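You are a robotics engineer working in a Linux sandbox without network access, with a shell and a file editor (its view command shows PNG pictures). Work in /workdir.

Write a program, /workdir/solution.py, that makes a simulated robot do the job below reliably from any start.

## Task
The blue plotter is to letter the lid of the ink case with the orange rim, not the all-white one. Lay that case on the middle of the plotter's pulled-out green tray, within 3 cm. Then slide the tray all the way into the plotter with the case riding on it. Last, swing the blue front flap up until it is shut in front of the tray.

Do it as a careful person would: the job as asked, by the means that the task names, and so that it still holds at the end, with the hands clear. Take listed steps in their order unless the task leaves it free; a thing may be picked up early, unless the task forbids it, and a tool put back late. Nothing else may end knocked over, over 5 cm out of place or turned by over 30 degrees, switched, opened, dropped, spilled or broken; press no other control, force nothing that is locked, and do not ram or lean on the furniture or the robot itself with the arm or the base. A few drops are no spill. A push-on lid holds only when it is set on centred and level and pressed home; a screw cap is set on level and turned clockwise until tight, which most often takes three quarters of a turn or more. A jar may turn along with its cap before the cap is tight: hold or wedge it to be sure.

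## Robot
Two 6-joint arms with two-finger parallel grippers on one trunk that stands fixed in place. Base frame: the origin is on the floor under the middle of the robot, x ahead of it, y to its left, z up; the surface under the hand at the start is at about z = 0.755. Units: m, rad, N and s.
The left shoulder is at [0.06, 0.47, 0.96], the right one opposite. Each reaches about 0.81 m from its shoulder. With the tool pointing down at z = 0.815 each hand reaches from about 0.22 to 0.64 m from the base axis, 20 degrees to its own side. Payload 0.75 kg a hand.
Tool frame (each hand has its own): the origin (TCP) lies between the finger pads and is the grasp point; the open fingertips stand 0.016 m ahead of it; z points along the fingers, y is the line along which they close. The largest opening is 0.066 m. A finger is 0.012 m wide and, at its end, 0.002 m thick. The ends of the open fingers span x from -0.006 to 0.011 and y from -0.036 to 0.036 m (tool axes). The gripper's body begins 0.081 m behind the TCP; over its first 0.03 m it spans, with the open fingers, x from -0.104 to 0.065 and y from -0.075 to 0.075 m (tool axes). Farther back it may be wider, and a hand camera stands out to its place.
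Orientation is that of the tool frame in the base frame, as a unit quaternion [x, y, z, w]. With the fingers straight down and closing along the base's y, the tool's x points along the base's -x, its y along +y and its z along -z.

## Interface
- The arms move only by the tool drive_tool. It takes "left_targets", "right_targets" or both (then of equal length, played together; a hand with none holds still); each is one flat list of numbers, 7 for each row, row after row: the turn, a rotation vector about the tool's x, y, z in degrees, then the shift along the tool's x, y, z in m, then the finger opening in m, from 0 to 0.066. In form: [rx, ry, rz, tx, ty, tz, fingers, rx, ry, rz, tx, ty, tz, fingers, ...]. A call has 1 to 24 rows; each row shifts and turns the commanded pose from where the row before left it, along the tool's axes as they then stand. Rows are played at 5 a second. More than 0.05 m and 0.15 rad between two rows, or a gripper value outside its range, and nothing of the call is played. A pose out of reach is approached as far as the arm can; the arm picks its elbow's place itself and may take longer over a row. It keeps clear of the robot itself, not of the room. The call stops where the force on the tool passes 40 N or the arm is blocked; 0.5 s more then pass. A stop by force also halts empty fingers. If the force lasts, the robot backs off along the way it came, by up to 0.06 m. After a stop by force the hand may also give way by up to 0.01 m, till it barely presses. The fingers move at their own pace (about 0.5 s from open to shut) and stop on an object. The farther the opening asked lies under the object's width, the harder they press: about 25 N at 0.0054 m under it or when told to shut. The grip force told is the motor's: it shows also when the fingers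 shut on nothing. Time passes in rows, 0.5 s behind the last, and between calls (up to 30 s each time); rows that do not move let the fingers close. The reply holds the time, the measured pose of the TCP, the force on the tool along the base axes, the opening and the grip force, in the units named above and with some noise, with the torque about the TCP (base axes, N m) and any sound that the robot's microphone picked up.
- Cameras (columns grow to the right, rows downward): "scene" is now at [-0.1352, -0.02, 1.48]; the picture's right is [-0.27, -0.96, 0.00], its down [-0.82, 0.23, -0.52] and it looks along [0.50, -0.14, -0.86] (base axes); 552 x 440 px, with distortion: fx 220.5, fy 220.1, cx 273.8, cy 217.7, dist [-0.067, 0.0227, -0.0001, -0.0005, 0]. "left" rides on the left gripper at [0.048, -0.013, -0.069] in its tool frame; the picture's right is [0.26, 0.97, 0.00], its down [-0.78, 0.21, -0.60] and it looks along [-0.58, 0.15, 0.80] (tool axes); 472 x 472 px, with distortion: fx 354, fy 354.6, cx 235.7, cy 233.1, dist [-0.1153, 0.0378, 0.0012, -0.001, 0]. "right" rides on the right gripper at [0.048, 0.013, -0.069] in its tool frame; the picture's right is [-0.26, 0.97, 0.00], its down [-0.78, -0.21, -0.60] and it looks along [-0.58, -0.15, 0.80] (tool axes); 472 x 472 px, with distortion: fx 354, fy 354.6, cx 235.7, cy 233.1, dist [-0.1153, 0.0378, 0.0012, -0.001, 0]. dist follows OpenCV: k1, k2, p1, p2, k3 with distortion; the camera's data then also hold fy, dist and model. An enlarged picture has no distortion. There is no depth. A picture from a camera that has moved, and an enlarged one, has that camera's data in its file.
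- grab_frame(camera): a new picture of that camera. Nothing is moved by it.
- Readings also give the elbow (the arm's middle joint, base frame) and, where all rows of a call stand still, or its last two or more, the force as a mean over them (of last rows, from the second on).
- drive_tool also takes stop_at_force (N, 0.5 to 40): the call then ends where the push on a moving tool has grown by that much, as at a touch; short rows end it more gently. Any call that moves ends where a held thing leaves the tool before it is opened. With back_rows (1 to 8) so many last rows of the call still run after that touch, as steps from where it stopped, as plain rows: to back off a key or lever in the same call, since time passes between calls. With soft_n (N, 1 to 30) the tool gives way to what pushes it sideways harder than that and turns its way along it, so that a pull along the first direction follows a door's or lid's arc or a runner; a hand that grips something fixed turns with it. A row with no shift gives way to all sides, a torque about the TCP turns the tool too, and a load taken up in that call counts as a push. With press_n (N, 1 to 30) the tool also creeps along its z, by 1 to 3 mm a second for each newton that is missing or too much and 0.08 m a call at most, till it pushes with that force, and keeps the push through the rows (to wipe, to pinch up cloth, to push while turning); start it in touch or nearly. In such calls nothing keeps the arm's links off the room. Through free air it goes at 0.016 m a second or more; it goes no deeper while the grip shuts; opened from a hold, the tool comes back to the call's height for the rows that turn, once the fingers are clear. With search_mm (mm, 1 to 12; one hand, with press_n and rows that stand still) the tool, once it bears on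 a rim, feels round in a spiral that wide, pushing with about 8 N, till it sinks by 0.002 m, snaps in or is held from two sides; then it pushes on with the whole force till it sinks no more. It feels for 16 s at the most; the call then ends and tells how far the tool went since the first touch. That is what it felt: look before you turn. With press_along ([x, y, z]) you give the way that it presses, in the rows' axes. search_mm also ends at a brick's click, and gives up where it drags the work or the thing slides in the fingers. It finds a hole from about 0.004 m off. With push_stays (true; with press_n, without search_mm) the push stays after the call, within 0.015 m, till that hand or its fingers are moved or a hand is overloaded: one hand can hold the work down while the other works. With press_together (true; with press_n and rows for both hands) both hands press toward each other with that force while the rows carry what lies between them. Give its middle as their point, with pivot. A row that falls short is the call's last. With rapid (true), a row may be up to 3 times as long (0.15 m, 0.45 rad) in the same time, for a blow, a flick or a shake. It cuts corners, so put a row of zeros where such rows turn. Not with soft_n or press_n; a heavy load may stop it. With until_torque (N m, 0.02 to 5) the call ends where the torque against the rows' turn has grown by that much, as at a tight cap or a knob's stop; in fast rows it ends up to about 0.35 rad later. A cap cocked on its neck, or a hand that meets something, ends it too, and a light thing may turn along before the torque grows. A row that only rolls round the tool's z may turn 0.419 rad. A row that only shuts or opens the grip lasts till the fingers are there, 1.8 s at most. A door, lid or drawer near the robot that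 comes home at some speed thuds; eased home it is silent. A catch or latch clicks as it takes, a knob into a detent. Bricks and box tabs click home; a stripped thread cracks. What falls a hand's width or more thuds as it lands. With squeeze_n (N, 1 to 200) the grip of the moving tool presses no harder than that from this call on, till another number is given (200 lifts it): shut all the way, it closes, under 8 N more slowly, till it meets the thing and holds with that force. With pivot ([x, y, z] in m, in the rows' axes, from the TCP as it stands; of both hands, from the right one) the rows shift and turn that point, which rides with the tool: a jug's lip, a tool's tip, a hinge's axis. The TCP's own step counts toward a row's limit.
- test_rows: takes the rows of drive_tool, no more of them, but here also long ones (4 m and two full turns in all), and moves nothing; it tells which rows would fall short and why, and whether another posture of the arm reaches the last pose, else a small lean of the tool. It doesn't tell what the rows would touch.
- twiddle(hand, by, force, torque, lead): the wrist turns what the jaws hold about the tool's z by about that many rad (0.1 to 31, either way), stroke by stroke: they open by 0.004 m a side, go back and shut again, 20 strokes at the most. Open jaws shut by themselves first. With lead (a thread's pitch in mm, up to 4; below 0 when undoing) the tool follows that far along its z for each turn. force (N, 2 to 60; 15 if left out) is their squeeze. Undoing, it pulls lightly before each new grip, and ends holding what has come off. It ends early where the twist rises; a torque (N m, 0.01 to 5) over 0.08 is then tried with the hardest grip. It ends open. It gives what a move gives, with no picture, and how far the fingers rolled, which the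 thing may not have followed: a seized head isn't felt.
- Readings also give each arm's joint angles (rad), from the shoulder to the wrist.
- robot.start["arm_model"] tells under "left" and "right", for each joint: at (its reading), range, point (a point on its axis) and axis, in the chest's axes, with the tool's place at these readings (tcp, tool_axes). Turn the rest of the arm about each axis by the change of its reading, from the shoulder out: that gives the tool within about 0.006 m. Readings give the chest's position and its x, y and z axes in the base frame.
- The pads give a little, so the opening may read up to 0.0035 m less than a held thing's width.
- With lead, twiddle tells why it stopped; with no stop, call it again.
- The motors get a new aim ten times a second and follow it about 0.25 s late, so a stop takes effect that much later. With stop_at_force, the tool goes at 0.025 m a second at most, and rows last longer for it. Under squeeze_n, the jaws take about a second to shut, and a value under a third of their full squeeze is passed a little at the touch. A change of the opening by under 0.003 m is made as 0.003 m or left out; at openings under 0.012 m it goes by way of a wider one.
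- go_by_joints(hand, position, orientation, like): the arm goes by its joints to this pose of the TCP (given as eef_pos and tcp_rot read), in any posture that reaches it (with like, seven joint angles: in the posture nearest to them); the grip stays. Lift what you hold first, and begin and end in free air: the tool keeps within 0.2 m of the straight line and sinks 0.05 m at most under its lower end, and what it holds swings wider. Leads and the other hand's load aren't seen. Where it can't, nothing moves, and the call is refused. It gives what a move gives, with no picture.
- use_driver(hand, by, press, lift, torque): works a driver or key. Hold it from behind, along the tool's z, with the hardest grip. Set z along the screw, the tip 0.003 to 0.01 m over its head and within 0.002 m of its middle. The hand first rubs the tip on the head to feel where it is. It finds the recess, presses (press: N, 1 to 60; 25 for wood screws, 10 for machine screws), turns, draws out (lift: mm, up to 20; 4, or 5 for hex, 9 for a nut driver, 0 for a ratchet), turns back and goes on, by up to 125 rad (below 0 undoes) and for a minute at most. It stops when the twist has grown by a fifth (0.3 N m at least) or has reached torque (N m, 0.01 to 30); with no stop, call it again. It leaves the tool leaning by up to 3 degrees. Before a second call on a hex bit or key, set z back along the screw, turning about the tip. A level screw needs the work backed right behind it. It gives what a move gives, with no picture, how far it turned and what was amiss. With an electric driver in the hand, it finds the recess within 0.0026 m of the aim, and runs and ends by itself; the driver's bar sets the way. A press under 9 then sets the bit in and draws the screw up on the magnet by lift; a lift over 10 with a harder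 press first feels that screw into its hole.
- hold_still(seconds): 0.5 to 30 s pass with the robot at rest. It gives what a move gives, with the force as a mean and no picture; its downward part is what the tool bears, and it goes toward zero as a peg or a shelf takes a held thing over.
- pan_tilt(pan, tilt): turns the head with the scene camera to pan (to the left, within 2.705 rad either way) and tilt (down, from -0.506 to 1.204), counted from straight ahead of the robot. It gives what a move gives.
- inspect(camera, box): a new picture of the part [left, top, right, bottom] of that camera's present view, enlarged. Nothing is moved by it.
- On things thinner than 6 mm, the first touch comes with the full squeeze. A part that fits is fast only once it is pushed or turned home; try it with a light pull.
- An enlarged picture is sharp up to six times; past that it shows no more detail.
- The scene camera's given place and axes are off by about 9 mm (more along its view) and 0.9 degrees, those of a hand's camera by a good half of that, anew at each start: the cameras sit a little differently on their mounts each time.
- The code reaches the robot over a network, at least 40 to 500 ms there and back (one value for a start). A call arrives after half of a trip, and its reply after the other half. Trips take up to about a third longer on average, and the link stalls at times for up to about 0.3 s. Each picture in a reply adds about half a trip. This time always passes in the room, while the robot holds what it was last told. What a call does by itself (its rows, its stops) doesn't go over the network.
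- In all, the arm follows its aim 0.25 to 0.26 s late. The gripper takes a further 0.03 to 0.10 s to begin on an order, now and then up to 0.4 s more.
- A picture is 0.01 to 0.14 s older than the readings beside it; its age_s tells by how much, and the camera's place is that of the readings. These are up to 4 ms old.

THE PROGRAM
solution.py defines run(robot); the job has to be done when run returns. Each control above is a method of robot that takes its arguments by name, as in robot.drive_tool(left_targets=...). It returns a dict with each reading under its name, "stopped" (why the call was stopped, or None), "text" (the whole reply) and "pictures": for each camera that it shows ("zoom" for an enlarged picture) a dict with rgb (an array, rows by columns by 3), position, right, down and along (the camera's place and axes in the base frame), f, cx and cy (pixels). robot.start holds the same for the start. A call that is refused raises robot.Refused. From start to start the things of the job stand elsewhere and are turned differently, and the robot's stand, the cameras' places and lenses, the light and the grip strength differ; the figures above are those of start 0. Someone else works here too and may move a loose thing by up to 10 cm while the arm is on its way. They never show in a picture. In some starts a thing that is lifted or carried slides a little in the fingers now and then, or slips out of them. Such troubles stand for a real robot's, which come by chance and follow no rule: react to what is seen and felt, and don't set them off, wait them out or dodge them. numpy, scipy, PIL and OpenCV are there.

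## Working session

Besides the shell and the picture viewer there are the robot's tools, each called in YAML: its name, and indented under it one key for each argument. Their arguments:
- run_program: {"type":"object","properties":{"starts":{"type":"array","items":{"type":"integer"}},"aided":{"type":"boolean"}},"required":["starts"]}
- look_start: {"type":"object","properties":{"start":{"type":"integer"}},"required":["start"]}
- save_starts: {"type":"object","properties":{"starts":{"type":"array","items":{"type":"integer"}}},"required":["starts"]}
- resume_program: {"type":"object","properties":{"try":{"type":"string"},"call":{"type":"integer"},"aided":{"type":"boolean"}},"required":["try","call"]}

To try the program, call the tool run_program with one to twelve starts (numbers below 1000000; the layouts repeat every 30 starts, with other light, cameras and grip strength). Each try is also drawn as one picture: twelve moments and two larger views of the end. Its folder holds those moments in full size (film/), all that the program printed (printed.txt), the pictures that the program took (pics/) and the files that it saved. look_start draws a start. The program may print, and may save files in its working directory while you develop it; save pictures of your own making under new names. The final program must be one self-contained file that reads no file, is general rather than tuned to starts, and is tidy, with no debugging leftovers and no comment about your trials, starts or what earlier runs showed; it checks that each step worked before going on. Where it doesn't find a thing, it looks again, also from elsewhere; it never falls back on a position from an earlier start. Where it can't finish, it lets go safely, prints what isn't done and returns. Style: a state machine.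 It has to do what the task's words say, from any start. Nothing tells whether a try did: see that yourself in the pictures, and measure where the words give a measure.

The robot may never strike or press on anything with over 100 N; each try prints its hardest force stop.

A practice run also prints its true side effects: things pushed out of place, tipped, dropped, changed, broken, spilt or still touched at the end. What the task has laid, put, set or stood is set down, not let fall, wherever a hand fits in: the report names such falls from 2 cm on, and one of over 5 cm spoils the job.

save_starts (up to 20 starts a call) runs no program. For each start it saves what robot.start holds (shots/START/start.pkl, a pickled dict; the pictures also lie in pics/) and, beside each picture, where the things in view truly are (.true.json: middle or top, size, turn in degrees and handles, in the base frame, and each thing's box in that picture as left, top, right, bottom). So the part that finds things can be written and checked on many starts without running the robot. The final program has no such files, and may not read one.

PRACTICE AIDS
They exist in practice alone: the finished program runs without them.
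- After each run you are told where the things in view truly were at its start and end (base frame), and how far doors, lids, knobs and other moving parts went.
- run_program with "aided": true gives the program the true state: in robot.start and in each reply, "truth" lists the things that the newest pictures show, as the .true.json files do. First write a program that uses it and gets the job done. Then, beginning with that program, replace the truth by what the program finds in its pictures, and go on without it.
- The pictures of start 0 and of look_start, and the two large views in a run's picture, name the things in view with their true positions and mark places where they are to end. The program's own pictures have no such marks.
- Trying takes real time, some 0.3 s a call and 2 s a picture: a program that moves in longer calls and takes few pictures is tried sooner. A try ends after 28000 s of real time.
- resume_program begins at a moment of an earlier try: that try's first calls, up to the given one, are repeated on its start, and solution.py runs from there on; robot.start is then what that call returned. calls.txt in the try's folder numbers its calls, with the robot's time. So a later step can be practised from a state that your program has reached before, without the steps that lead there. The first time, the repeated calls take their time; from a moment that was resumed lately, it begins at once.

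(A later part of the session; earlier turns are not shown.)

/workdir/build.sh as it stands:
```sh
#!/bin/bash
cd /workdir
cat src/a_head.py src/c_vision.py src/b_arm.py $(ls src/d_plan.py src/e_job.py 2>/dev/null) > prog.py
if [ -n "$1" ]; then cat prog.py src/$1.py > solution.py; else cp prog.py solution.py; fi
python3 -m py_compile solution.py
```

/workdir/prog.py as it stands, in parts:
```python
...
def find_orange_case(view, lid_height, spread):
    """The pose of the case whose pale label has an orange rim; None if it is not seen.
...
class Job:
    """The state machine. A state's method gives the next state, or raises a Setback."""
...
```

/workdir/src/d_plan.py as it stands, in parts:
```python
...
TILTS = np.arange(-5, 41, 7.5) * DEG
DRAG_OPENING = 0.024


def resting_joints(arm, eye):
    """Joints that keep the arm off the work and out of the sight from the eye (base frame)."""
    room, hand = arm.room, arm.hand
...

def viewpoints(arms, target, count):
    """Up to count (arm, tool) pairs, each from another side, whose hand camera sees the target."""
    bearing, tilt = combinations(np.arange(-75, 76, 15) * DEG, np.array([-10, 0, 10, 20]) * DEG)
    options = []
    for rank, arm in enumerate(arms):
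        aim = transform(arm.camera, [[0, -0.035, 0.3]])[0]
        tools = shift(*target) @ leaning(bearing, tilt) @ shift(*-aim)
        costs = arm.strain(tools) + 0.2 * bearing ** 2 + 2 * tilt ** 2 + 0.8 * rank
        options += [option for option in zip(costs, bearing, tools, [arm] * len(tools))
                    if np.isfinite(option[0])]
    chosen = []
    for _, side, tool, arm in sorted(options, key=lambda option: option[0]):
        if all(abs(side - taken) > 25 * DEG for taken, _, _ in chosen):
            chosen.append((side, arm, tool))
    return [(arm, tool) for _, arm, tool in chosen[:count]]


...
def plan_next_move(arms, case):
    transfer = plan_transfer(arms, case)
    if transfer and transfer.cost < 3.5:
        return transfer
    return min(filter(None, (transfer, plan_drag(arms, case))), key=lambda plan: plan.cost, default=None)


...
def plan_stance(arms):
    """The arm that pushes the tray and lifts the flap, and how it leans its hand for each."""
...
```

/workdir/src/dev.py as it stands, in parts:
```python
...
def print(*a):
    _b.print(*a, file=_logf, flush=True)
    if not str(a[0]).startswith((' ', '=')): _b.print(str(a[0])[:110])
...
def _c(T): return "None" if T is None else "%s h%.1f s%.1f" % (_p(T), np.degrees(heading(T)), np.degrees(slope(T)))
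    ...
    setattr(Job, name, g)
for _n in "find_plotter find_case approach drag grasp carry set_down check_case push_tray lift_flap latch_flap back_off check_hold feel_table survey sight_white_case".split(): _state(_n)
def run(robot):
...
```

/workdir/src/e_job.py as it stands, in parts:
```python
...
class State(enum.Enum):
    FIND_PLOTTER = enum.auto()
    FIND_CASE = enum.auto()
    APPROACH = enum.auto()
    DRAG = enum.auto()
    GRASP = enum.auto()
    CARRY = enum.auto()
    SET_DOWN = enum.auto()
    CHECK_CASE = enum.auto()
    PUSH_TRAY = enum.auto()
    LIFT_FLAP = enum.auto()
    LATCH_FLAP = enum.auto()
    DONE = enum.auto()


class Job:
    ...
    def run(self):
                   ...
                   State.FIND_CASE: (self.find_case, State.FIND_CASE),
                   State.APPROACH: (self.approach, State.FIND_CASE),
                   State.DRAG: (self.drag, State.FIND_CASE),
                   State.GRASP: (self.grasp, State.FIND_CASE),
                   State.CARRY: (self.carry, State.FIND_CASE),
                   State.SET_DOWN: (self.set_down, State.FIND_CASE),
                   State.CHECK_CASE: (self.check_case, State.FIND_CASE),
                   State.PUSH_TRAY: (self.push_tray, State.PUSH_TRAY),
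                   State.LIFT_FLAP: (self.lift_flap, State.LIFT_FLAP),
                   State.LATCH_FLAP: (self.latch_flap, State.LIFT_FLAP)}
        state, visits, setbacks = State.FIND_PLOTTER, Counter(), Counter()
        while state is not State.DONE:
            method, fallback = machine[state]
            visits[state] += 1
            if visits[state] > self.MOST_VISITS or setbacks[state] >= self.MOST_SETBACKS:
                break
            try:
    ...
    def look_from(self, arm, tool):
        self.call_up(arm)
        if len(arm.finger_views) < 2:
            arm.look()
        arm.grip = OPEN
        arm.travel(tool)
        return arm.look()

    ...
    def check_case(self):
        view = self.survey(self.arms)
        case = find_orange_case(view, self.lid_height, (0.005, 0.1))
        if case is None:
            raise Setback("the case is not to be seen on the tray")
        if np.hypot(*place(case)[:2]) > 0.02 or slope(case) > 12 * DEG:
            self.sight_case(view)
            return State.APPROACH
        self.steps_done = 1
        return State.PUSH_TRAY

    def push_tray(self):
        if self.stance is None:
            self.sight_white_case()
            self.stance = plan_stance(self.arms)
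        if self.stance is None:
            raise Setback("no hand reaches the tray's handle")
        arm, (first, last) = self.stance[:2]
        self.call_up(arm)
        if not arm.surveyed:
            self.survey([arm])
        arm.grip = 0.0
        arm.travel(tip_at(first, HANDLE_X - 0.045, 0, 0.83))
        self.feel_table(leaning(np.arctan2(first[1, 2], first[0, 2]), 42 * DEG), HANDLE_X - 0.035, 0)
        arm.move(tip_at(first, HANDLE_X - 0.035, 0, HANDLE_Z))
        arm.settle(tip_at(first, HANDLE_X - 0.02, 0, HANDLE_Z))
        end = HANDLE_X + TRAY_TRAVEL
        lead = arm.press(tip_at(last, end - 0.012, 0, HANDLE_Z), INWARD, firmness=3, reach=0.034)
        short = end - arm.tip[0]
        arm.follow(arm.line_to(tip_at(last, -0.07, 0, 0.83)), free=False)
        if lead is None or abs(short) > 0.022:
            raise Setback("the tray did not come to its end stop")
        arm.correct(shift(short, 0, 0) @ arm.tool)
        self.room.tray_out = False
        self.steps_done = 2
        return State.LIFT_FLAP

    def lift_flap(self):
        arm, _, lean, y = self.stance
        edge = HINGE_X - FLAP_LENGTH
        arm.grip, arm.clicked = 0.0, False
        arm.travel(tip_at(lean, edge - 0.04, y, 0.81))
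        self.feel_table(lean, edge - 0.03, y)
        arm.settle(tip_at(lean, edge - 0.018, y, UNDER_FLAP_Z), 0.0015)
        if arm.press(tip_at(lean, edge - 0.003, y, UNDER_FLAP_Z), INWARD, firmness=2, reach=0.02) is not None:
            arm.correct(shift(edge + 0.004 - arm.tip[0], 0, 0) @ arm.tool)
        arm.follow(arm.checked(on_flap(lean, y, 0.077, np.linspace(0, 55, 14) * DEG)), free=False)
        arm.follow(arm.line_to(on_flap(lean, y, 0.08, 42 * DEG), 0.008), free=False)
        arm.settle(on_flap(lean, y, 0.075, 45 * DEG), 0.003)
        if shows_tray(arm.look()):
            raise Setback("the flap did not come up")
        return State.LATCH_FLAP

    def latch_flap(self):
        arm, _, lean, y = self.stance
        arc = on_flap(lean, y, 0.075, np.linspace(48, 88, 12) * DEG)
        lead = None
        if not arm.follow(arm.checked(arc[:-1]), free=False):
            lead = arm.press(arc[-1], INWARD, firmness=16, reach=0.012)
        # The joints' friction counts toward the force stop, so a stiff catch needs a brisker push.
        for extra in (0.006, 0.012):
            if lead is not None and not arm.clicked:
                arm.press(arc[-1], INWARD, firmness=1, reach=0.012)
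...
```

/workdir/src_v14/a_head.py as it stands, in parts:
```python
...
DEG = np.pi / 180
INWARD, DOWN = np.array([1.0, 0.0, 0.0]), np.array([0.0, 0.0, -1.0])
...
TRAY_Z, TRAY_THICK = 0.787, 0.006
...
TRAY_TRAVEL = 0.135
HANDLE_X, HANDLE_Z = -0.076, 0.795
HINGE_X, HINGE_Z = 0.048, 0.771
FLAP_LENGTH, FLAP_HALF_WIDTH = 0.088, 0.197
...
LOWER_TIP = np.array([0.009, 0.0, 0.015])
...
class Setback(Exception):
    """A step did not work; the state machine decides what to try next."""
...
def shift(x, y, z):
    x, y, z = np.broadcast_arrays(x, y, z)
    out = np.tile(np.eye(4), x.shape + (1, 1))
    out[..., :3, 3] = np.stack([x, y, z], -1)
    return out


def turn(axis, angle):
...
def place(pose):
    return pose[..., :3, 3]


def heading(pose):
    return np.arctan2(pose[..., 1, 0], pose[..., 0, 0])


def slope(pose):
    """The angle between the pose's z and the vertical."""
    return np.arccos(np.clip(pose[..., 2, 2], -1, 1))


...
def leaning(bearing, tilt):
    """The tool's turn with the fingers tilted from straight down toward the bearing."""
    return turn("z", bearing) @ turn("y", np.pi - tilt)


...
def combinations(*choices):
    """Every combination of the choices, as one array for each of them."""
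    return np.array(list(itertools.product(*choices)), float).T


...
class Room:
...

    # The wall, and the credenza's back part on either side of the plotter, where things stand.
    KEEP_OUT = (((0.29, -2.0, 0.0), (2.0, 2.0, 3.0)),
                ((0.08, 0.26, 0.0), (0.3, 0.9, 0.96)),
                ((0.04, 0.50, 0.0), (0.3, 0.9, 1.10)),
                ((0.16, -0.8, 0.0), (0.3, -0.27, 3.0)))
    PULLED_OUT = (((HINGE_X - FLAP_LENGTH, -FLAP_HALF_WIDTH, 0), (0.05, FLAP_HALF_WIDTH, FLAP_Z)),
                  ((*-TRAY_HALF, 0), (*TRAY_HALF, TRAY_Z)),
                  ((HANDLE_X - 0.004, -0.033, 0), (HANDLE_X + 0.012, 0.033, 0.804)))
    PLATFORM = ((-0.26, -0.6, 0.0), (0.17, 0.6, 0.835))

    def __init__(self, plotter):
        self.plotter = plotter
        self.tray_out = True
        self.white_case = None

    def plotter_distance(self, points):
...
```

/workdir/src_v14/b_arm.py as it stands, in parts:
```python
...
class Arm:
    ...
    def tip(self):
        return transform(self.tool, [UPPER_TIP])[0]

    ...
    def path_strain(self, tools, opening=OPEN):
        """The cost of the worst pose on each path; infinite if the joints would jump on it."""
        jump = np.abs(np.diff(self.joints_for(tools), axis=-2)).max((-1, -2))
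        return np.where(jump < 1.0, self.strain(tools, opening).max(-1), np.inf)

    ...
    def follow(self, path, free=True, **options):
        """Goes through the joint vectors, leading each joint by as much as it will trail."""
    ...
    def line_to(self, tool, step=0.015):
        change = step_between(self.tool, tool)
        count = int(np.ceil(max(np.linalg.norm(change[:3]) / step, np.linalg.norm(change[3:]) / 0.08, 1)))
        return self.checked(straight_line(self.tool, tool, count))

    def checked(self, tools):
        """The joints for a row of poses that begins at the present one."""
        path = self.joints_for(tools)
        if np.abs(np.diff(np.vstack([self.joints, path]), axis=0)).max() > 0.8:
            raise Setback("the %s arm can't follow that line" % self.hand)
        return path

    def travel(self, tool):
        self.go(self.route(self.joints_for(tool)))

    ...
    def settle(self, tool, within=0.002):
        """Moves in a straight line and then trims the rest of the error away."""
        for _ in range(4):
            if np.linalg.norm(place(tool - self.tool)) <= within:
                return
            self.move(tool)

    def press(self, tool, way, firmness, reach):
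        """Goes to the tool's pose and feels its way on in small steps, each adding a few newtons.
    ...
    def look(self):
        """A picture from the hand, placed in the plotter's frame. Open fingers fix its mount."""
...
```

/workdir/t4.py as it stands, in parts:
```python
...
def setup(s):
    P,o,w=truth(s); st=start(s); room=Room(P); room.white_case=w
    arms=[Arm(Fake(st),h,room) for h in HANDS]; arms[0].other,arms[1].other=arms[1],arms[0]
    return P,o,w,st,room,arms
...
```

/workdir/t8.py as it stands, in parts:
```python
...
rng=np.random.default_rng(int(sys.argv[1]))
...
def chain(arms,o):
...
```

```bash
cd /workdir && sed -n '/== check_case/,/== latch_flap/p' runs/018_start80/log.txt | sed 's/ q \[.*//; s/ err \[.*//; s/, None, None//g' | grep -vE "follow n1 " | cut -c1-200; ls runs/018_start80/pics | grep png | tail -16 | tr '\n' ' '
```

```text
== check_case  (call 59, t 95.9)
== survey  (call 59, t 95.9)
  #60 t97.9 r follow n5 free tool (-0.1258 -0.0393 0.9561)
   truth [('ink case', [0.564, -0.112, 0.796], 150.0, 0), ('tter bed', 0.1349), ('ter flap', 90.0), ('ink case', [0.315, -0.194, 0.764], 135.0, 0)]
  fit_tray -> ok [0.1s]
  #61 correct by [-0.8  0.   0.4] mm [-0.4 -0.2  0.1] deg -> place_err [ -8.3 -23.   -2.3] turn_err [-0.7  0.3 -0.3] mount [ 0.9 -3.8  0.3] n5
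  find_orange_case -> (-0.0000 0.0058 0.8036) h15.2 s0.2 [0.1s]
== push_tray  (call 61, t 97.9)
== sight_white_case  (call 61, t 97.9)
  #62 t101.4 r follow n8 free tool (-0.2205 -0.1894 0.9641)
   truth [('ink case', [0.564, -0.112, 0.796], 150.0, 0), ('tter bed', 0.1349), ('ter flap', 90.0), ('ink case', [0.315, -0.194, 0.764], 135.0, 0)]
   truth [('ink case', [0.564, -0.112, 0.796], 150.0, 0), ('tter bed', 0.1349), ('ter flap', 90.0), ('ink case', [0.315, -0.194, 0.764], 135.0, 0)]
  find_white_case -> (-0.1265 -0.2232 0.7735) h0.5 s2.7 [0.2s]
  #65 t105.7 r follow n9 free tool (-0.1345 -0.0049 0.8410)
   truth [('ink case', [0.564, -0.112, 0.796], 150.0, 0), ('tter bed', 0.1349), ('ter flap', 90.0), ('ink case', [0.315, -0.194, 0.764], 135.0, 0)]
== feel_table  (call 66, t 105.7)
  #67 t108.1 r follow n4 free tool (-0.1133 -0.0019 0.7989)
   truth [('ink case', [0.495, -0.158, 0.796], 149.0, 0), ('tter bed', 0.135), ('ter flap', 90.0), ('ink case', [0.315, -0.194, 0.764], 135.0, 0)]
  #69 t110.3 r follow n3 cont tool (-0.1117 -0.0002 0.7834)
   truth [('ink case', [0.495, -0.158, 0.796], 149.0, 0), ('tter bed', 0.135), ('ter flap', 90.0), ('ink case', [0.315, -0.194, 0.764], 135.0, 0)]
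  pressed 0.007396334544160096 tip [-0.1035  0.0044  0.7636] F [-4.7 -2.4 12. ] clicked False
  #75 correct by [ 0.   0.  -1.5] mm [-0.  0.  0.] deg -> place_err [ -8.3 -23.   -3.8] turn_err [-0.7  0.3 -0.3] mount [ 0.9 -3.8  0.3] n5
  #76 t118.4 r follow n3 free tool (-0.1210 -0.0034 0.7993)
   truth [('ink case', [0.495, -0.158, 0.796], 149.0, 0), ('tter bed', 0.135), ('ter flap', 90.0), ('ink case', [0.315, -0.194, 0.764], 135.0, 0)]
  #79 t122.5 r follow n6 cont tool (-0.0750 -0.0036 0.8038)
   truth [('ink case', [0.508, -0.17, 0.796], 149.0, 0), ('tter bed', 0.1178), ('ter flap', 90.0), ('ink case', [0.315, -0.194, 0.764], 135.0, 0)]
  #81 t125.2 r follow n6 cont tool (-0.0399 -0.0036 0.8038)
   truth [('ink case', [0.532, -0.195, 0.796], 149.0, 0), ('tter bed', 0.0826), ('ter flap', 90.0), ('ink case', [0.315, -0.194, 0.764], 135.0, 0)]
  #83 t128.0 r follow n6 cont tool (-0.0039 -0.0039 0.8044)
   truth [('ink case', [0.558, -0.22, 0.796], 149.0, 0), ('tter bed', 0.0469), ('ter flap', 90.0), ('ink case', [0.315, -0.194, 0.764], 135.0, 0)]
  #85 t130.8 r follow n6 cont tool (0.0312 -0.0035 0.8075)
   truth [('ink case', [0.583, -0.245, 0.796], 149.0, 0), ('tter bed', 0.0111), ('ter flap', 90.0), ('ink case', [0.315, -0.194, 0.764], 135.0, 0)]
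  pressed 0.013602525009486756 tip [0.0543 0.0028 0.7948] F [-11.2  -2.7   3.8] clicked False
  #94 t142.3 r follow n9 cont tool (-0.0831 -0.0043 0.8388)
   truth [('ink case', [0.591, -0.253, 0.796], 149.0, 0), ('tter bed', 0.0), ('ter flap', 90.0), ('ink case', [0.315, -0.194, 0.764], 135.0, 0)]
  #95 correct by [4.7 0.  0. ] mm [-0. -0. -0.] deg -> place_err [ -3.6 -23.   -3.8] turn_err [-0.7  0.3 -0.3] mount [ 0.9 -3.8  0.3] n5
== lift_flap  (call 95, t 142.3)
  #96 t144.5 r follow n3 free tool (-0.0934 -0.0775 0.8211)
   truth [('ink case', [0.591, -0.253, 0.796], 149.0, 0), ('tter bed', 0.0), ('ter flap', 90.0), ('ink case', [0.315, -0.194, 0.764], 135.0, 0)]
== feel_table  (call 97, t 144.5)
  #98 t146.7 r follow n3 free tool (-0.0760 -0.0814 0.7964)
   truth [('ink case', [0.591, -0.253, 0.796], 149.0, 0), ('tter bed', 0.0), ('ter flap', 90.0), ('ink case', [0.315, -0.194, 0.764], 135.0, 0)]
  #100 t148.9 r follow n3 cont tool (-0.0749 -0.0804 0.7816)
   truth [('ink case', [0.591, -0.253, 0.796], 149.0, 0), ('tter bed', 0.0), ('ter flap', 90.0), ('ink case', [0.315, -0.194, 0.764], 135.0, 0)]
  pressed 0.006166610765185307 tip [-0.0619 -0.081   0.7632] F [-6.9 -9.9 12.4] clicked False
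  #106 correct by [ 0.   0.  -0.2] mm [-0. -0. -0.] deg -> place_err [ -3.6 -23.   -4. ] turn_err [-0.7  0.3 -0.3] mount [ 0.9 -3.8  0.3] n5
  #108 t157.8 r follow n3 cont tool (-0.0561 -0.0790 0.7764)
   truth [('ink case', [0.591, -0.253, 0.796], 149.0, 0), ('tter bed', 0.0), ('ter flap', 90.0), ('ink case', [0.315, -0.194, 0.764], 135.0, 0)]
  pressed 0.007235068308780412 tip [-0.0383 -0.0792  0.7671] F [ 4.3 15.9 -7.3] clicked False
  #113 correct by [2.3 0.  0. ] mm [-0. -0. -0.] deg -> place_err [ -1.3 -23.   -4. ] turn_err [-0.7  0.3 -0.3] mount [ 0.9 -3.8  0.3] n5
  #114 t166.8 r follow n14 cont tool (-0.0135 -0.0806 0.8427)
   truth [('ink case', [0.591, -0.253, 0.796], 149.0, 0), ('tter bed', 0.0), ('ter flap', 38.4), ('ink case', [0.315, -0.194, 0.764], 135.0, 0)]
  #116 t168.8 r follow n2 cont tool (-0.0242 -0.0799 0.8324)
   truth [('ink case', [0.591, -0.253, 0.796], 149.0, 0), ('tter bed', 0.0), ('ter flap', 38.2), ('ink case', [0.315, -0.194, 0.764], 135.0, 0)]
  shows_tray -> False [0.0s]
== latch_flap  (call 118, t 169.9)
086_right.png 094_right.png 098_right.png 100_right.png 102_right.png 105_right.png 115_right.png 117_right.png 120_right.png 122_right.png 131_right.png 138_right.png 141_right.png 143_right.png 152_right.png 155_right.png 
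```

```bash
cd /workdir && ls runs/018_start80/pics | grep png | tr '\n' ' '; cd runs/018_start80/pics && python3 /workdir/mont.py /workdir/v/a.png 4 330 086_right.png 094_right.png 098_right.png 102_right.png 115_right.png 131_right.png 138_right.png 141_right.png; ls /workdir/v/a.png; cat /workdir/mont.py
```

```text
000_left.png 000_right.png 000_scene.png 005_scene.png 006_zoom.png 007_zoom.png 008_zoom.png 009_left.png 013_left.png 016_left.png 022_left.png 024_left.png 028_left.png 032_left.png 040_left.png 044_right.png 047_right.png 049_right.png 052_right.png 054_right.png 060_right.png 064_right.png 075_right.png 078_right.png 079_right.png 081_right.png 084_right.png 086_right.png 094_right.png 098_right.png 100_right.png 102_right.png 105_right.png 115_right.png 117_right.png 120_right.png 122_right.png 131_right.png 138_right.png 141_right.png 143_right.png 152_right.png 155_right.png /workdir/v/a.png
import sys,cv2,numpy as np
out=sys.argv[1]; cols=int(sys.argv[2]); sz=int(sys.argv[3]); fs=sys.argv[4:]
ims=[]
for f in fs:
    im=cv2.imread(f); s=sz/max(im.shape[:2]); im=cv2.resize(im,None,fx=s,fy=s,interpolation=cv2.INTER_AREA if s<1 else cv2.INTER_CUBIC)
    c=np.zeros((sz,sz,3),np.uint8); c[:im.shape[0],:im.shape[1]]=im[:sz,:sz]
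    parts=f.split('/'); cv2.putText(c,'/'.join(p for p in parts if p not in('runs','pics','workdir',''))[-34:-4],(3,14),0,0.45,(0,255,255),1); ims.append(c)
while len(ims)%cols: ims.append(np.zeros_like(ims[0]))
cv2.imwrite(out,np.vstack([np.hstack(ims[i:i+cols]) for i in range(0,len(ims),cols)]))
```

View /workdir/v/a.png

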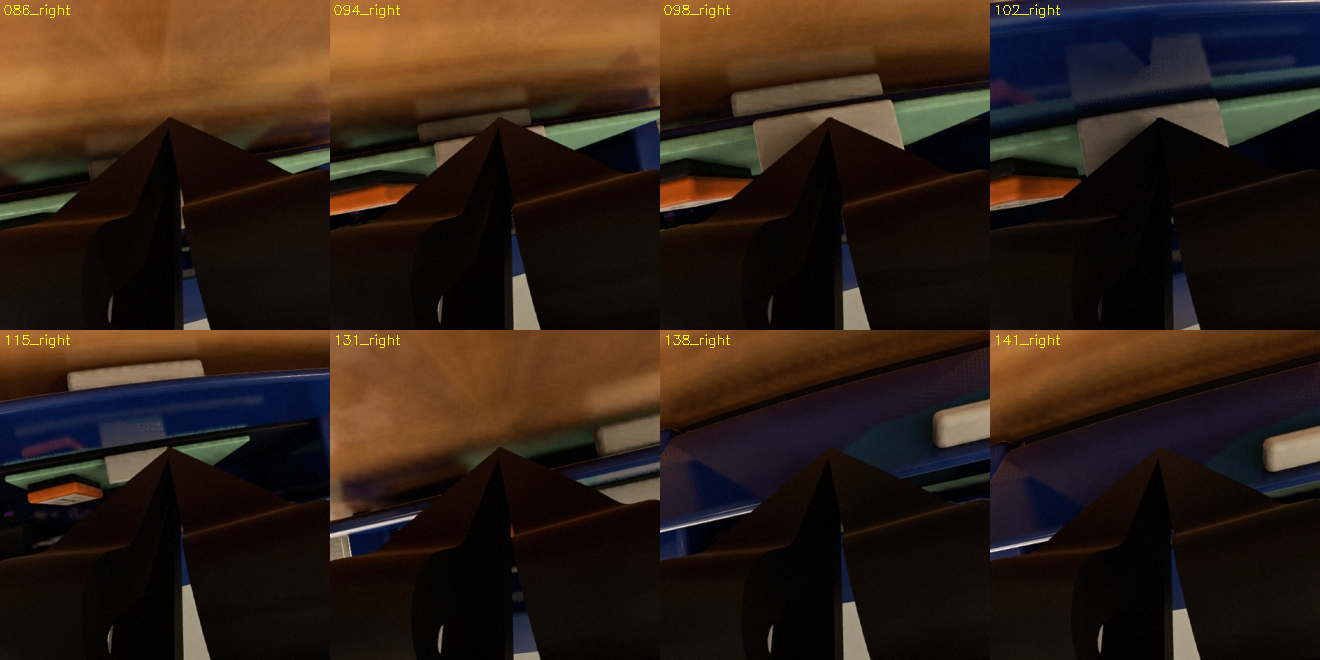

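```bash
cd /workdir && python3 - <<'EOF'
def sub(path, old, new):
    s = open(path).read()
    assert s.count(old) == 1, (path, old, s.count(old))
    open(path, 'w').write(s.replace(old, new))
sub('src/a_head.py', 'HANDLE_X, HANDLE_Z = -0.076, 0.795\n', 'HANDLE_X, HANDLE_Z, HANDLE_THICK, HANDLE_TOP = -0.076, 0.795, 0.010, 0.804\n')
sub('src/b_arm.py', '(HANDLE_X + 0.012, 0.033, 0.804)', '(HANDLE_X + 0.012, 0.033, HANDLE_TOP)') if False else None
for f in ('src/a_head.py','src/b_arm.py'):
    s=open(f).read().replace('(HANDLE_X + 0.012, 0.033, 0.804)', '(HANDLE_X + 0.012, 0.033, HANDLE_TOP)'); open(f,'w').write(s)
sub('src/d_plan.py', '''def viewpoints(arms, target, count):
    """Up to count (arm, tool) pairs, each from another side, whose hand camera sees the target."""
    bearing, tilt = combinations(np.arange(-75, 76, 15) * DEG, np.array([-10, 0, 10, 20]) * DEG)
''', '''def viewpoints(arms, target, count, leans=FROM_ABOVE):
    """Up to count (arm, tool) pairs, each from another side, whose hand camera sees the target."""
    bearing, tilt = leans
''')
sub('src/d_plan.py', '''DRAG_OPENING = 0.024
''', '''DRAG_OPENING = 0.024
# The hand's bearings and tilts for two kinds of look.
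FROM_ABOVE = combinations(np.arange(-75, 76, 15), (-10, 0, 10, 20)) * DEG
INTO_SLOT = combinations(np.arange(-30, 31, 10), (42,)) * DEG
''')
open('src/d_plan.py','a').write('''

def plan_pull(arm):
    """The tool's poses as its shut fingertips reach over the handle, and then draw the tray out.

    The hand has to go in flat, so it rises on the way until its fingers hook behind the handle.
    """
    bearing, swing, tilt = combinations(np.arange(-50, 51, 5) * DEG, np.arange(-30, 31, 10) * DEG,
                                        np.array([15, 22, 30]) * DEG)[..., None]
    shares = np.linspace(0, 1, 16)
    leans = leaning(bearing + swing * shares, 58 * DEG + (tilt - 58 * DEG) * shares)
    stations = HANDLE_X + HANDLE_THICK + 0.008 + TRAY_TRAVEL * (1 - shares)
    pulls = shift(stations, 0, TRAY_Z + 0.005) @ leans @ shift(*-LOWER_TIP)
    entries = shift([-0.08, -0.03, 0], 0, HANDLE_TOP - TRAY_Z) @ pulls[:, :1]
    costs = (arm.path_strain(np.concatenate([entries, shift(0, 0, 0.01) @ pulls], 1), 0.0)
             + (2 * bearing ** 2 + swing ** 2 + 2 * tilt ** 2)[:, 0])
    if not np.isfinite(costs.min()):
        raise Setback("the hand can't reach behind the tray's handle")
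    return entries[costs.argmin()], pulls[costs.argmin()]
''')
sub('src/e_job.py', '''    LIFT_FLAP = enum.auto()
''', '''    CHECK_TRAY = enum.auto()
    PULL_TRAY = enum.auto()
    LIFT_FLAP = enum.auto()
''')
sub('src/e_job.py', '''                   State.LIFT_FLAP: (self.lift''', '''                   State.CHECK_TRAY: (self.check_tray, State.CHECK_TRAY),
                   State.PULL_TRAY: (self.pull_tray, State.PUSH_TRAY),
                   State.LIFT_FLAP: (self.lift''')
sub('src/e_job.py', '''        self.steps_done = 1
        return State.PUSH_TRAY
''', '''        self.case, self.steps_done = case, 1
        return State.PUSH_TRAY
''')
sub('src/e_job.py', '''        self.room.tray_out = False
        self.steps_done = 2
        return State.LIFT_FLAP
''', '''        self.room.tray_out = False
        return State.CHECK_TRAY

    def check_tray(self):
        expected = place(self.case) + TRAY_TRAVEL * INWARD
        for arm, tool in viewpoints([self.arm], expected, 2, INTO_SLOT):
            case = find_orange_case(self.look_from(arm, tool), lambda case: expected[2], (0.012, 0.12))
            if case is not None and np.hypot(*(place(case) - expected)[:2]) < 0.025:
                self.steps_done = 2
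                return State.LIFT_FLAP
        self.steps_done = 0
        return State.PULL_TRAY

    def pull_tray(self):
        arm = self.arm
        entry, pull = plan_pull(arm)
        arm.grip = 0.0
        arm.travel(entry[0])
        arm.settle(entry[1])
        arm.follow(arm.line_to(entry[2], 0.008), free=False)
        self.room.tray_out = True
        stopped = arm.follow(arm.checked(pull), free=False)
        lead = None if stopped else arm.press(pull[-1], -INWARD, firmness=3, reach=0.025)
        short = arm.tip[0] - HANDLE_X - HANDLE_THICK
        arm.follow(arm.line_to(shift(0, 0, 0.05) @ pull[-1]), free=False)
        if lead is None or short > 0.025:
            raise Setback("the tray did not come out")
        return State.CHECK_CASE
''')
sub('src/dev.py', 'push_tray lift_flap', 'push_tray check_tray pull_tray lift_flap')
EOF
./build.sh dev; cat > t15.py <<'EOF'
from t8 import *
for s in range(30):
    P,o,w,st,room,arms=setup(s)
    pl=plan_next_move(arms,o); arms=[pl.arm,pl.arm.other]
    sn=plan_stance(arms); arm=sn.arm; room.tray_out=False
    vp=viewpoints([arm],(TRAY_TRAVEL,0,0.806),2,INTO_SLOT)
    try:
        e,p=plan_pull(arm); d='b%.0f..%.0f t%.0f c%.2f'%(*[np.degrees(np.arctan2(x[1,2],x[0,2])) for x in p[[0,-1]]],180-np.degrees(slope(p[-1])),arm.path_strain(np.concatenate([e,shift(0,0,0.01)@p]),0.0))
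    except Setback: d='NO PULL'
    room.tray_out=True
    bad=[]
    for k in range(8):
        c=shift(rng.uniform(-0.025,0.04),rng.uniform(-0.09,0.09),0.806)@turn('z',rng.uniform(-45,45)*DEG)
        out,ok=chain(arms,c)
        if not ok or len(out)>1: bad.append((np.round(place(c)[:2],3).tolist(),round(np.degrees(heading(c))),out))
    print(s,arm.hand[0],[round(np.degrees(np.arctan2(t[1,2],t[0,2]))) for _,t in vp],d,bad[:2],len(bad))
EOF
timeout 560 python3 t15.py 0
```

```text
0 r [0] b0..0 t15 c0.17 [] 0
1 l [-10] b-10..-10 t15 c1.13 [] 0
2 l [-10, 30] b-5..-15 t15 c0.32 [] 0
3 r [10, -30] b5..15 t15 c0.33 [] 0
4 l [0] b0..0 t15 c0.30 [] 0
5 r [20] b15..15 t15 c1.05 [([0.014, 0.063], -32, ['r-drag4.9', 'l3.3', 'r0.5'])] 1
6 r [20] b15..15 t15 c1.05 [([0.001, 0.074], -41, ['r-drag4.9', 'r2.9'])] 1
7 l [0] b0..0 t15 c0.30 [] 0
8 r [0] b0..0 t15 c0.17 [] 0
9 r [20] b15..15 t15 c1.05 [([0.025, 0.075], -34, ['r-drag5.9', 'l3.3', 'r0.5']), ([0.016, -0.001], -30, ['r-drag4.2', 'r0.2'])] 3
10 r [0] b0..0 t15 c0.17 [] 0
11 r [20] b15..15 t15 c1.05 [([-0.018, -0.017], -45, ['r-drag4.0', 'r0.2']), ([0.023, 0.063], -32, ['r-drag5.3', 'l3.3', 'r0.5'])] 2
12 r [0, 30] b5..5 t15 c0.60 [] 0
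13 l [0, 30] b0..10 t15 c0.20 [] 0
14 l [0, -30] b0..0 t15 c0.39 [] 0
15 l [0, -30] b-5..-5 t15 c0.59 [] 0
16 r [0, -30] b0..0 t15 c0.31 [] 0
17 l [0] b0..0 t15 c0.17 [] 0
18 r [0] b0..0 t15 c0.17 [] 0
19 r [0, 30] b0..0 t15 c0.17 [] 0
20 r [20] b15..15 t15 c1.05 [([0.003, 0.062], -38, ['r-drag5.7', 'l3.2', 'r0.5']), ([0.032, 0.08], -21, ['r-drag5.1', 'l3.2', 'r0.5'])] 2
21 l [0, -30] b0..0 t15 c0.18 [] 0
22 l [0, -30] b-5..-5 t15 c0.59 [] 0
23 r [10] b0..0 t15 c0.17 [] 0
24 r [0, 30] b0..0 t15 c0.17 [] 0
25 r [0, 30] b0..0 t15 c0.17 [] 0
26 r [20] b15..15 t15 c1.05 [([-0.007, 0.079], -43, ['r-drag4.7', 'r1.1']), ([0.014, 0.052], -28, ['r-drag5.6', 'l3.4', 'r0.5'])] 2
27 r [-10, 30] b-5..-15 t15 c0.34 [] 0
28 r [0, -30] b0..0 t15 c0.17 [] 0
29 r [0, -30] b0..0 t15 c0.17 [] 0
```

```bash
cd /workdir && cat src/dev.py > src/force.py && cat >> src/force.py <<'EOF'

_ct = Job.check_tray
def _ct2(self):
    r = _ct(self); print("  check_tray gave", r, "case was", _c(self.case))
    if not hasattr(self, "forced"):
        self.forced = True; self.steps_done = 0
        return State.PULL_TRAY
    return r
Job.check_tray = _ct2
EOF
./build.sh force
```

```text
(no output)
```

run_program:
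  starts: [80,91,92,103,106,113]

```text
start 80: the program ran to its end; ended at 234 s after 146 calls; force stops 0; side effects: none; picture: runs/019_start80/film.png
truly, at the start (base frame, m): shut ink case middle [0.598, 0.088, 0.764], turned 135.0 degrees; pen plotter mat top [0.562, -0.117, 0.787], turned -135.0 degrees; pen plotter bed middle [0.56, -0.115, 0.784], slid to 0.135 (shut 0.0, open 0.135); pen plotter flap middle [0.564, -0.119, 0.774], turned to 90.0 degrees (shut 0.0, open 90.0); pen plotter power button middle [0.46, -0.328, 0.895], slid to -0.0 (shut 0.0, open 0.003); pen plotter start button middle [0.495, -0.293, 0.895], slid to -0.0 (shut 0.0, open 0.003); shut ink case middle [0.315, -0.194, 0.764], turned 135.0 degrees; pen plotter middle [0.658, -0.212, 0.839], turned -135.0 degrees
truly, at the end (base frame, m): shut ink case middle [0.661, -0.202, 0.796], turned 150.0 degrees; pen plotter mat top [0.658, -0.212, 0.787], turned -135.0 degrees; pen plotter bed middle [0.656, -0.21, 0.784], slid to 0.0 (shut 0.0, open 0.135); pen plotter flap middle [0.598, -0.153, 0.816], turned to -0.0 degrees (shut 0.0, open 90.0); pen plotter power button middle [0.46, -0.328, 0.895], slid to -0.0 (shut 0.0, open 0.003); pen plotter start button middle [0.495, -0.293, 0.895], slid to -0.0 (shut 0.0, open 0.003); shut ink case middle [0.315, -0.194, 0.764], turned 135.0 degrees; pen plotter carriage middle [0.552, -0.318, 0.839], slid to 0.15 (shut -0.17, open 0.17)
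truly, parts that move: pen plotter bed slides from 0 (shut) to 135 (open) mm: 135 at the start, -0 to 135 on the way, 0 at the end; pen plotter flap turns from 0 (shut) to 90 (open) degrees: 90 at the start, -0 to 90 on the way, -0 at the end; pen plotter power button slides from 0 (shut) to 3 (open) mm: -0 at the start, -0 to -0 on the way, -0 at the end; pen plotter start button slides from 0 (shut) to 3 (open) mm: -0 at the start, -0 to -0 on the way, -0 at the end; credenza top right drawer slides from 0 (shut) to 315 (open) mm: 0 at the start, 0 to 0 on the way, 0 at the end; pen plotter carriage slides from -170 (shut) to 170 (open) mm: 150 at the start, 150 to 150 on the way, 150 at the end; credenza top left drawer slides from 0 (shut) to 315 (open) mm: 0 at the start, 0 to 0 on the way, 0 at the end; credenza middle right drawer slides from 0 (shut) to 315 (open) mm: 0 at the start, 0 to 0 on the way, 0 at the end
Done.

start 91: the program ran to its end; ended at 166 s after 124 calls; force stops 0; side effects: none; picture: runs/019_start91/film.png
truly, at the start (base frame, m): shut ink case middle [0.292, 0.263, 0.764], turned 178.0 degrees; pen plotter mat top [0.48, -0.035, 0.787], turned -90.0 degrees; pen plotter bed middle [0.477, -0.035, 0.784], slid to 0.135 (shut 0.0, open 0.135); pen plotter flap middle [0.483, -0.035, 0.774], turned to 90.0 degrees (shut 0.0, open 90.0); jar lid middle [0.635, 0.41, 0.919], turned 180.0 degrees; shut ink case middle [0.36, -0.184, 0.764], turned 180.0 degrees; jar lid middle [0.705, 0.305, 0.934], turned 180.0 degrees; wired paper posy middle [0.635, 0.41, 0.861], turned -60.0 degrees; pen plotter start button middle [0.557, -0.207, 0.895], slid to -0.0 (shut 0.0, open 0.003); wired paper posy middle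 [0.705, 0.305, 0.874], turned -60.0 degrees; wired paper posy middle [0.635, 0.41, 0.832], turned -100.0 degrees; wired paper posy middle [0.705, 0.305, 0.841], turned -100.0 degrees; pen plotter middle [0.615, -0.035, 0.839], turned -90.0 degrees; pen plotter power button middle [0.557, -0.257, 0.895], slid to -0.0 (shut 0.0, open 0.003); flower jar middle [0.635, 0.41, 0.83], turned 180.0 degrees; flower jar middle [0.705, 0.305, 0.837], turned 180.0 degrees
truly, at the end (base frame, m): shut ink case middle [0.611, -0.033, 0.796], turned -30.0 degrees; pen plotter bed middle [0.612, -0.035, 0.784], slid to 0.0 (shut 0.0, open 0.135); pen plotter flap middle [0.531, -0.035, 0.816], turned to -0.0 degrees (shut 0.0, open 90.0); shut ink case middle [0.36, -0.184, 0.764], turned 180.0 degrees; pen plotter power button middle [0.557, -0.257, 0.895], slid to -0.0 (shut 0.0, open 0.003); pen plotter start button middle [0.557, -0.207, 0.895], slid to -0.0 (shut 0.0, open 0.003)
truly, parts that move: pen plotter bed slides from 0 (shut) to 135 (open) mm: 135 at the start, -0 to 135 on the way, 0 at the end; pen plotter flap turns from 0 (shut) to 90 (open) degrees: 90 at the start, -0 to 90 on the way, -0 at the end; pen plotter start button slides from 0 (shut) to 3 (open) mm: -0 at the start, -0 to -0 on the way, -0 at the end; pen plotter power button slides from 0 (shut) to 3 (open) mm: -0 at the start, -0 to -0 on the way, -0 at the end; credenza top right drawer slides from 0 (shut) to 315 (open) mm: 0 at the start, 0 to 0 on the way, 0 at the end; pen plotter carriage slides from -170 (shut) to 170 (open) mm: 150 at the start, 150 to 150 on the way, 150 at the end; pen plotter pen holder slides from -40 (shut) to 40 (open) mm: 0 at the start, 0 to 0 on the way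, 0 at the end; pen plotter pen slides from 0 (shut) to 6 (open) mm: -0 at the start, -0 to -0 on the way, -0 at the end
Done.

start 92: the program ran to its end; ended at 186 s after 127 calls; force stops 0; side effects: none; picture: runs/019_start92/film.png
truly, at the start (base frame, m): shut ink case middle [0.042, 0.891, 0.764], turned -135.0 degrees; pen plotter mat top [0.258, 0.845, 0.787], turned -45.0 degrees; pen plotter bed middle [0.256, 0.843, 0.784], slid to 0.135 (shut 0.0, open 0.135); pen plotter flap middle [0.26, 0.847, 0.774], turned to 90.0 degrees (shut 0.0, open 90.0); shut ink case middle [0.325, 0.608, 0.764], turned -135.0 degrees
truly, at the end (base frame, m): pen plotter bed middle [0.351, 0.939, 0.784], slid to 0.0 (shut 0.0, open 0.135); pen plotter flap middle [0.294, 0.881, 0.816], turned to -0.0 degrees (shut 0.0, open 90.0); shut ink case middle [0.325, 0.608, 0.764], turned -135.0 degrees; pen plotter pen middle [0.459, 0.835, 0.81], slid to -0.0 (shut 0.0, open 0.006)
truly, parts that move: pen plotter bed slides from 0 (shut) to 135 (open) mm: 135 at the start, -0 to 135 on the way, 0 at the end; pen plotter flap turns from 0 (shut) to 90 (open) degrees: 90 at the start, -0 to 90 on the way, -0 at the end; pen plotter start button slides from 0 (shut) to 3 (open) mm: -0 at the start, -0 to -0 on the way, -0 at the end; pen plotter pen slides from 0 (shut) to 6 (open) mm: -0 at the start, -0 to -0 on the way, -0 at the end; pen plotter power button slides from 0 (shut) to 3 (open) mm: -0 at the start, -0 to -0 on the way, -0 at the end; credenza top right drawer slides from 0 (shut) to 315 (open) mm: 0 at the start, 0 to 0 on the way, 0 at the end; credenza top left drawer slides from 0 (shut) to 315 (open) mm: 0 at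 the start, 0 to 0 on the way, 0 at the end; credenza middle right drawer slides from 0 (shut) to 315 (open) mm: 0 at the start, 0 to 0 on the way, 0 at the end
Done.

start 103: the program ran to its end; ended at 204 s after 137 calls; force stops 0; side effects: none; picture: runs/019_start103/film.png
truly, at the start (base frame, m): shut ink case middle [0.175, 0.674, 0.764], turned -137.0 degrees; pen plotter mat top [0.47, 0.633, 0.787], turned -45.0 degrees; pen plotter bed middle [0.468, 0.631, 0.784], slid to 0.135 (shut 0.0, open 0.135); pen plotter flap middle [0.472, 0.635, 0.774], turned to 90.0 degrees (shut 0.0, open 90.0); jar lid middle [0.265, 1.057, 0.919], turned -135.0 degrees; wired paper posy middle [0.265, 1.057, 0.861], turned -15.0 degrees; wired paper posy middle [0.265, 1.057, 0.832], turned -55.0 degrees; craft book middle [0.208, 1.122, 0.858], turned -45.0 degrees; mesh magazine file middle [0.196, 1.147, 0.92], turned -45.0 degrees; flower jar middle [0.265, 1.057, 0.83], turned -135.0 degrees; craft book middle [0.19, 1.139, 0.854], turned -45.0 degrees; wired paper posy middle [0.265, 1.057, 0.803], turned -95.0 degrees; craft book middle [0.14, 1.189, 0.9], turned -45.0 degrees; jar lid middle [0.389, 1.032, 0.934], turned -135.0 degrees; craft book middle [0.122, 1.207, 0.896], turned -45.0 degrees; wired paper posy middle [0.265, 1.057, 0.774], turned -135.0 degrees
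truly, at the end (base frame, m): shut ink case middle [0.559, 0.724, 0.796], turned 45.0 degrees; pen plotter bed middle [0.564, 0.727, 0.784], slid to 0.0001 (shut 0.0, open 0.135); pen plotter flap middle [0.506, 0.669, 0.816], turned to -0.0 degrees (shut 0.0, open 90.0)
truly, parts that move: pen plotter bed slides from 0 (shut) to 135 (open) mm: 135 at the start, -0 to 135 on the way, 0.1 at the end; pen plotter flap turns from 0 (shut) to 90 (open) degrees: 90 at the start, -0 to 90 on the way, -0 at the end; credenza top right drawer slides from 0 (shut) to 315 (open) mm: 0 at the start, 0 to 0 on the way, 0 at the end; credenza top left drawer slides from 0 (shut) to 315 (open) mm: 0 at the start, 0 to 0 on the way, 0 at the end; credenza middle right drawer slides from 0 (shut) to 315 (open) mm: 0 at the start, 0 to 0 on the way, 0 at the end; pen plotter power button slides from 0 (shut) to 3 (open) mm: -0 at the start, -0 to -0 on the way, -0 at the end; pen plotter start button slides from 0 (shut) to 3 (open) mm: -0 at the start, -0 to -0 on the way, -0 at the end; pen plotter carriage slides from -170 (shut) to 170 (open) mm: 150 at the start, 150 to 150 on the way, 150 at the end
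GRASP: the case is not where it was
Done.

start 106: the program ran to its end; ended at 212 s after 174 calls; force stops 0; side effects: none; picture: runs/019_start106/film.png
truly, at the start (base frame, m): shut ink case middle [0.45, -0.65, 0.764], turned 89.0 degrees; pen plotter bed middle [0.265, -0.727, 0.784], slid to 0.135 (shut 0.0, open 0.135); pen plotter flap middle [0.265, -0.733, 0.774], turned to 90.0 degrees (shut 0.0, open 90.0); credenza top right drawer middle [0.266, -0.703, 0.621], slid to 0.0 (shut 0.0, open 0.315); pen plotter middle [0.265, -0.865, 0.839], turned -180.0 degrees
truly, at the end (base frame, m): shut ink case middle [0.273, -0.855, 0.796], turned 78.0 degrees; pen plotter mat top [0.265, -0.865, 0.787], turned -180.0 degrees; pen plotter bed middle [0.265, -0.862, 0.784], slid to 0.0 (shut 0.0, open 0.135); pen plotter flap middle [0.265, -0.781, 0.816], turned to -0.0 degrees (shut 0.0, open 90.0); pen plotter start button middle [0.093, -0.807, 0.895], slid to -0.0 (shut 0.0, open 0.003); pen plotter power button middle [0.043, -0.807, 0.895], slid to -0.0 (shut 0.0, open 0.003)
truly, parts that move: pen plotter bed slides from 0 (shut) to 135 (open) mm: 135 at the start, 0 to 135 on the way, 0 at the end; pen plotter flap turns from 0 (shut) to 90 (open) degrees: 90 at the start, -0 to 90 on the way, -0 at the end; credenza top right drawer slides from 0 (shut) to 315 (open) mm: 0 at the start, 0 to 0 on the way, 0 at the end; pen plotter power button slides from 0 (shut) to 3 (open) mm: -0 at the start, -0 to -0 on the way, -0 at the end; pen plotter start button slides from 0 (shut) to 3 (open) mm: -0 at the start, -0 to -0 on the way, -0 at the end; credenza top left drawer slides from 0 (shut) to 315 (open)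 mm: 0 at the start, 0 to 0 on the way, 0 at the end; credenza middle right drawer slides from 0 (shut) to 315 (open) mm: 0 at the start, 0 to 0 on the way, 0 at the end; credenza middle left drawer slides from 0 (shut) to 315 (open) mm: 0 at the start, 0 to 0 on the way, 0 at the end
Done.

start 113: the program ran to its end; ended at 32 s after 23 calls; force stops 0; side effects: none; picture: runs/019_start113/film.png
truly, at the start (base frame, m): shut ink case middle [0.725, -0.322, 0.764], turned -179.0 degrees; pen plotter mat top [0.565, -0.43, 0.787], turned -180.0 degrees; pen plotter bed middle [0.565, -0.427, 0.784], slid to 0.135 (shut 0.0, open 0.135); pen plotter flap middle [0.565, -0.433, 0.774], turned to 90.0 degrees (shut 0.0, open 90.0); pen plotter power button middle [0.343, -0.507, 0.895], slid to -0.0 (shut 0.0, open 0.003); pen plotter start button middle [0.393, -0.507, 0.895], slid to -0.0 (shut 0.0, open 0.003); shut ink case middle [0.324, -0.31, 0.764], turned 90.0 degrees; pen plotter middle [0.565, -0.565, 0.839], turned -180.0 degrees
truly, at the end (base frame, m): shut ink case middle [0.818, -0.31, 0.764], turned -179.0 degrees; pen plotter mat top [0.565, -0.432, 0.787], turned -180.0 degrees; pen plotter bed middle [0.565, -0.429, 0.784], slid to 0.1334 (shut 0.0, open 0.135); pen plotter flap middle [0.565, -0.433, 0.774], turned to 90.0 degrees (shut 0.0, open 90.0); pen plotter power button middle [0.343, -0.508, 0.895], slid to -0.0 (shut 0.0, open 0.003); pen plotter start button middle [0.393, -0.508, 0.895], slid to -0.0 (shut 0.0, open 0.003); shut ink case middle [0.324, -0.31, 0.764], turned 90.0 degrees; pen plotter middle [0.565, -0.565, 0.839], turned -180.0 degrees
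truly, parts that move: pen plotter bed slides from 0 (shut) to 135 (open) mm: 135 at the start, 133.4 to 135 on the way, 133.4 at the end; pen plotter flap turns from 0 (shut) to 90 (open) degrees: 90 at the start, 90 to 90 on the way, 90 at the end; pen plotter power button slides from 0 (shut) to 3 (open) mm: -0 at the start, -0 to -0 on the way, -0 at the end; pen plotter start button slides from 0 (shut) to 3 (open) mm: -0 at the start, -0 to -0 on the way, -0 at the end; credenza top right drawer slides from 0 (shut) to 315 (open) mm: 0 at the start, 0 to 0 on the way, 0 at the end; credenza middle right drawer slides from 0 (shut) to 315 (open) mm: 0 at the start, 0 to 0 on the way, 0 at the end; credenza top left drawer slides from 0 (shut) to 315 (open) mm: 0 at the start, 0 to 0 on the way, 0 at the end
GRASP: the case is not where it was
APPROACH: no hand reaches the case
APPROACH: no hand reaches the case
APPROACH: no hand reaches the case
APPROACH: no hand reaches the case
APPROACH: no hand reaches the case
APPROACH: no hand reaches the case
Not done: the case is not on the tray; the tray is not in the plotter; the flap is not shut.
```

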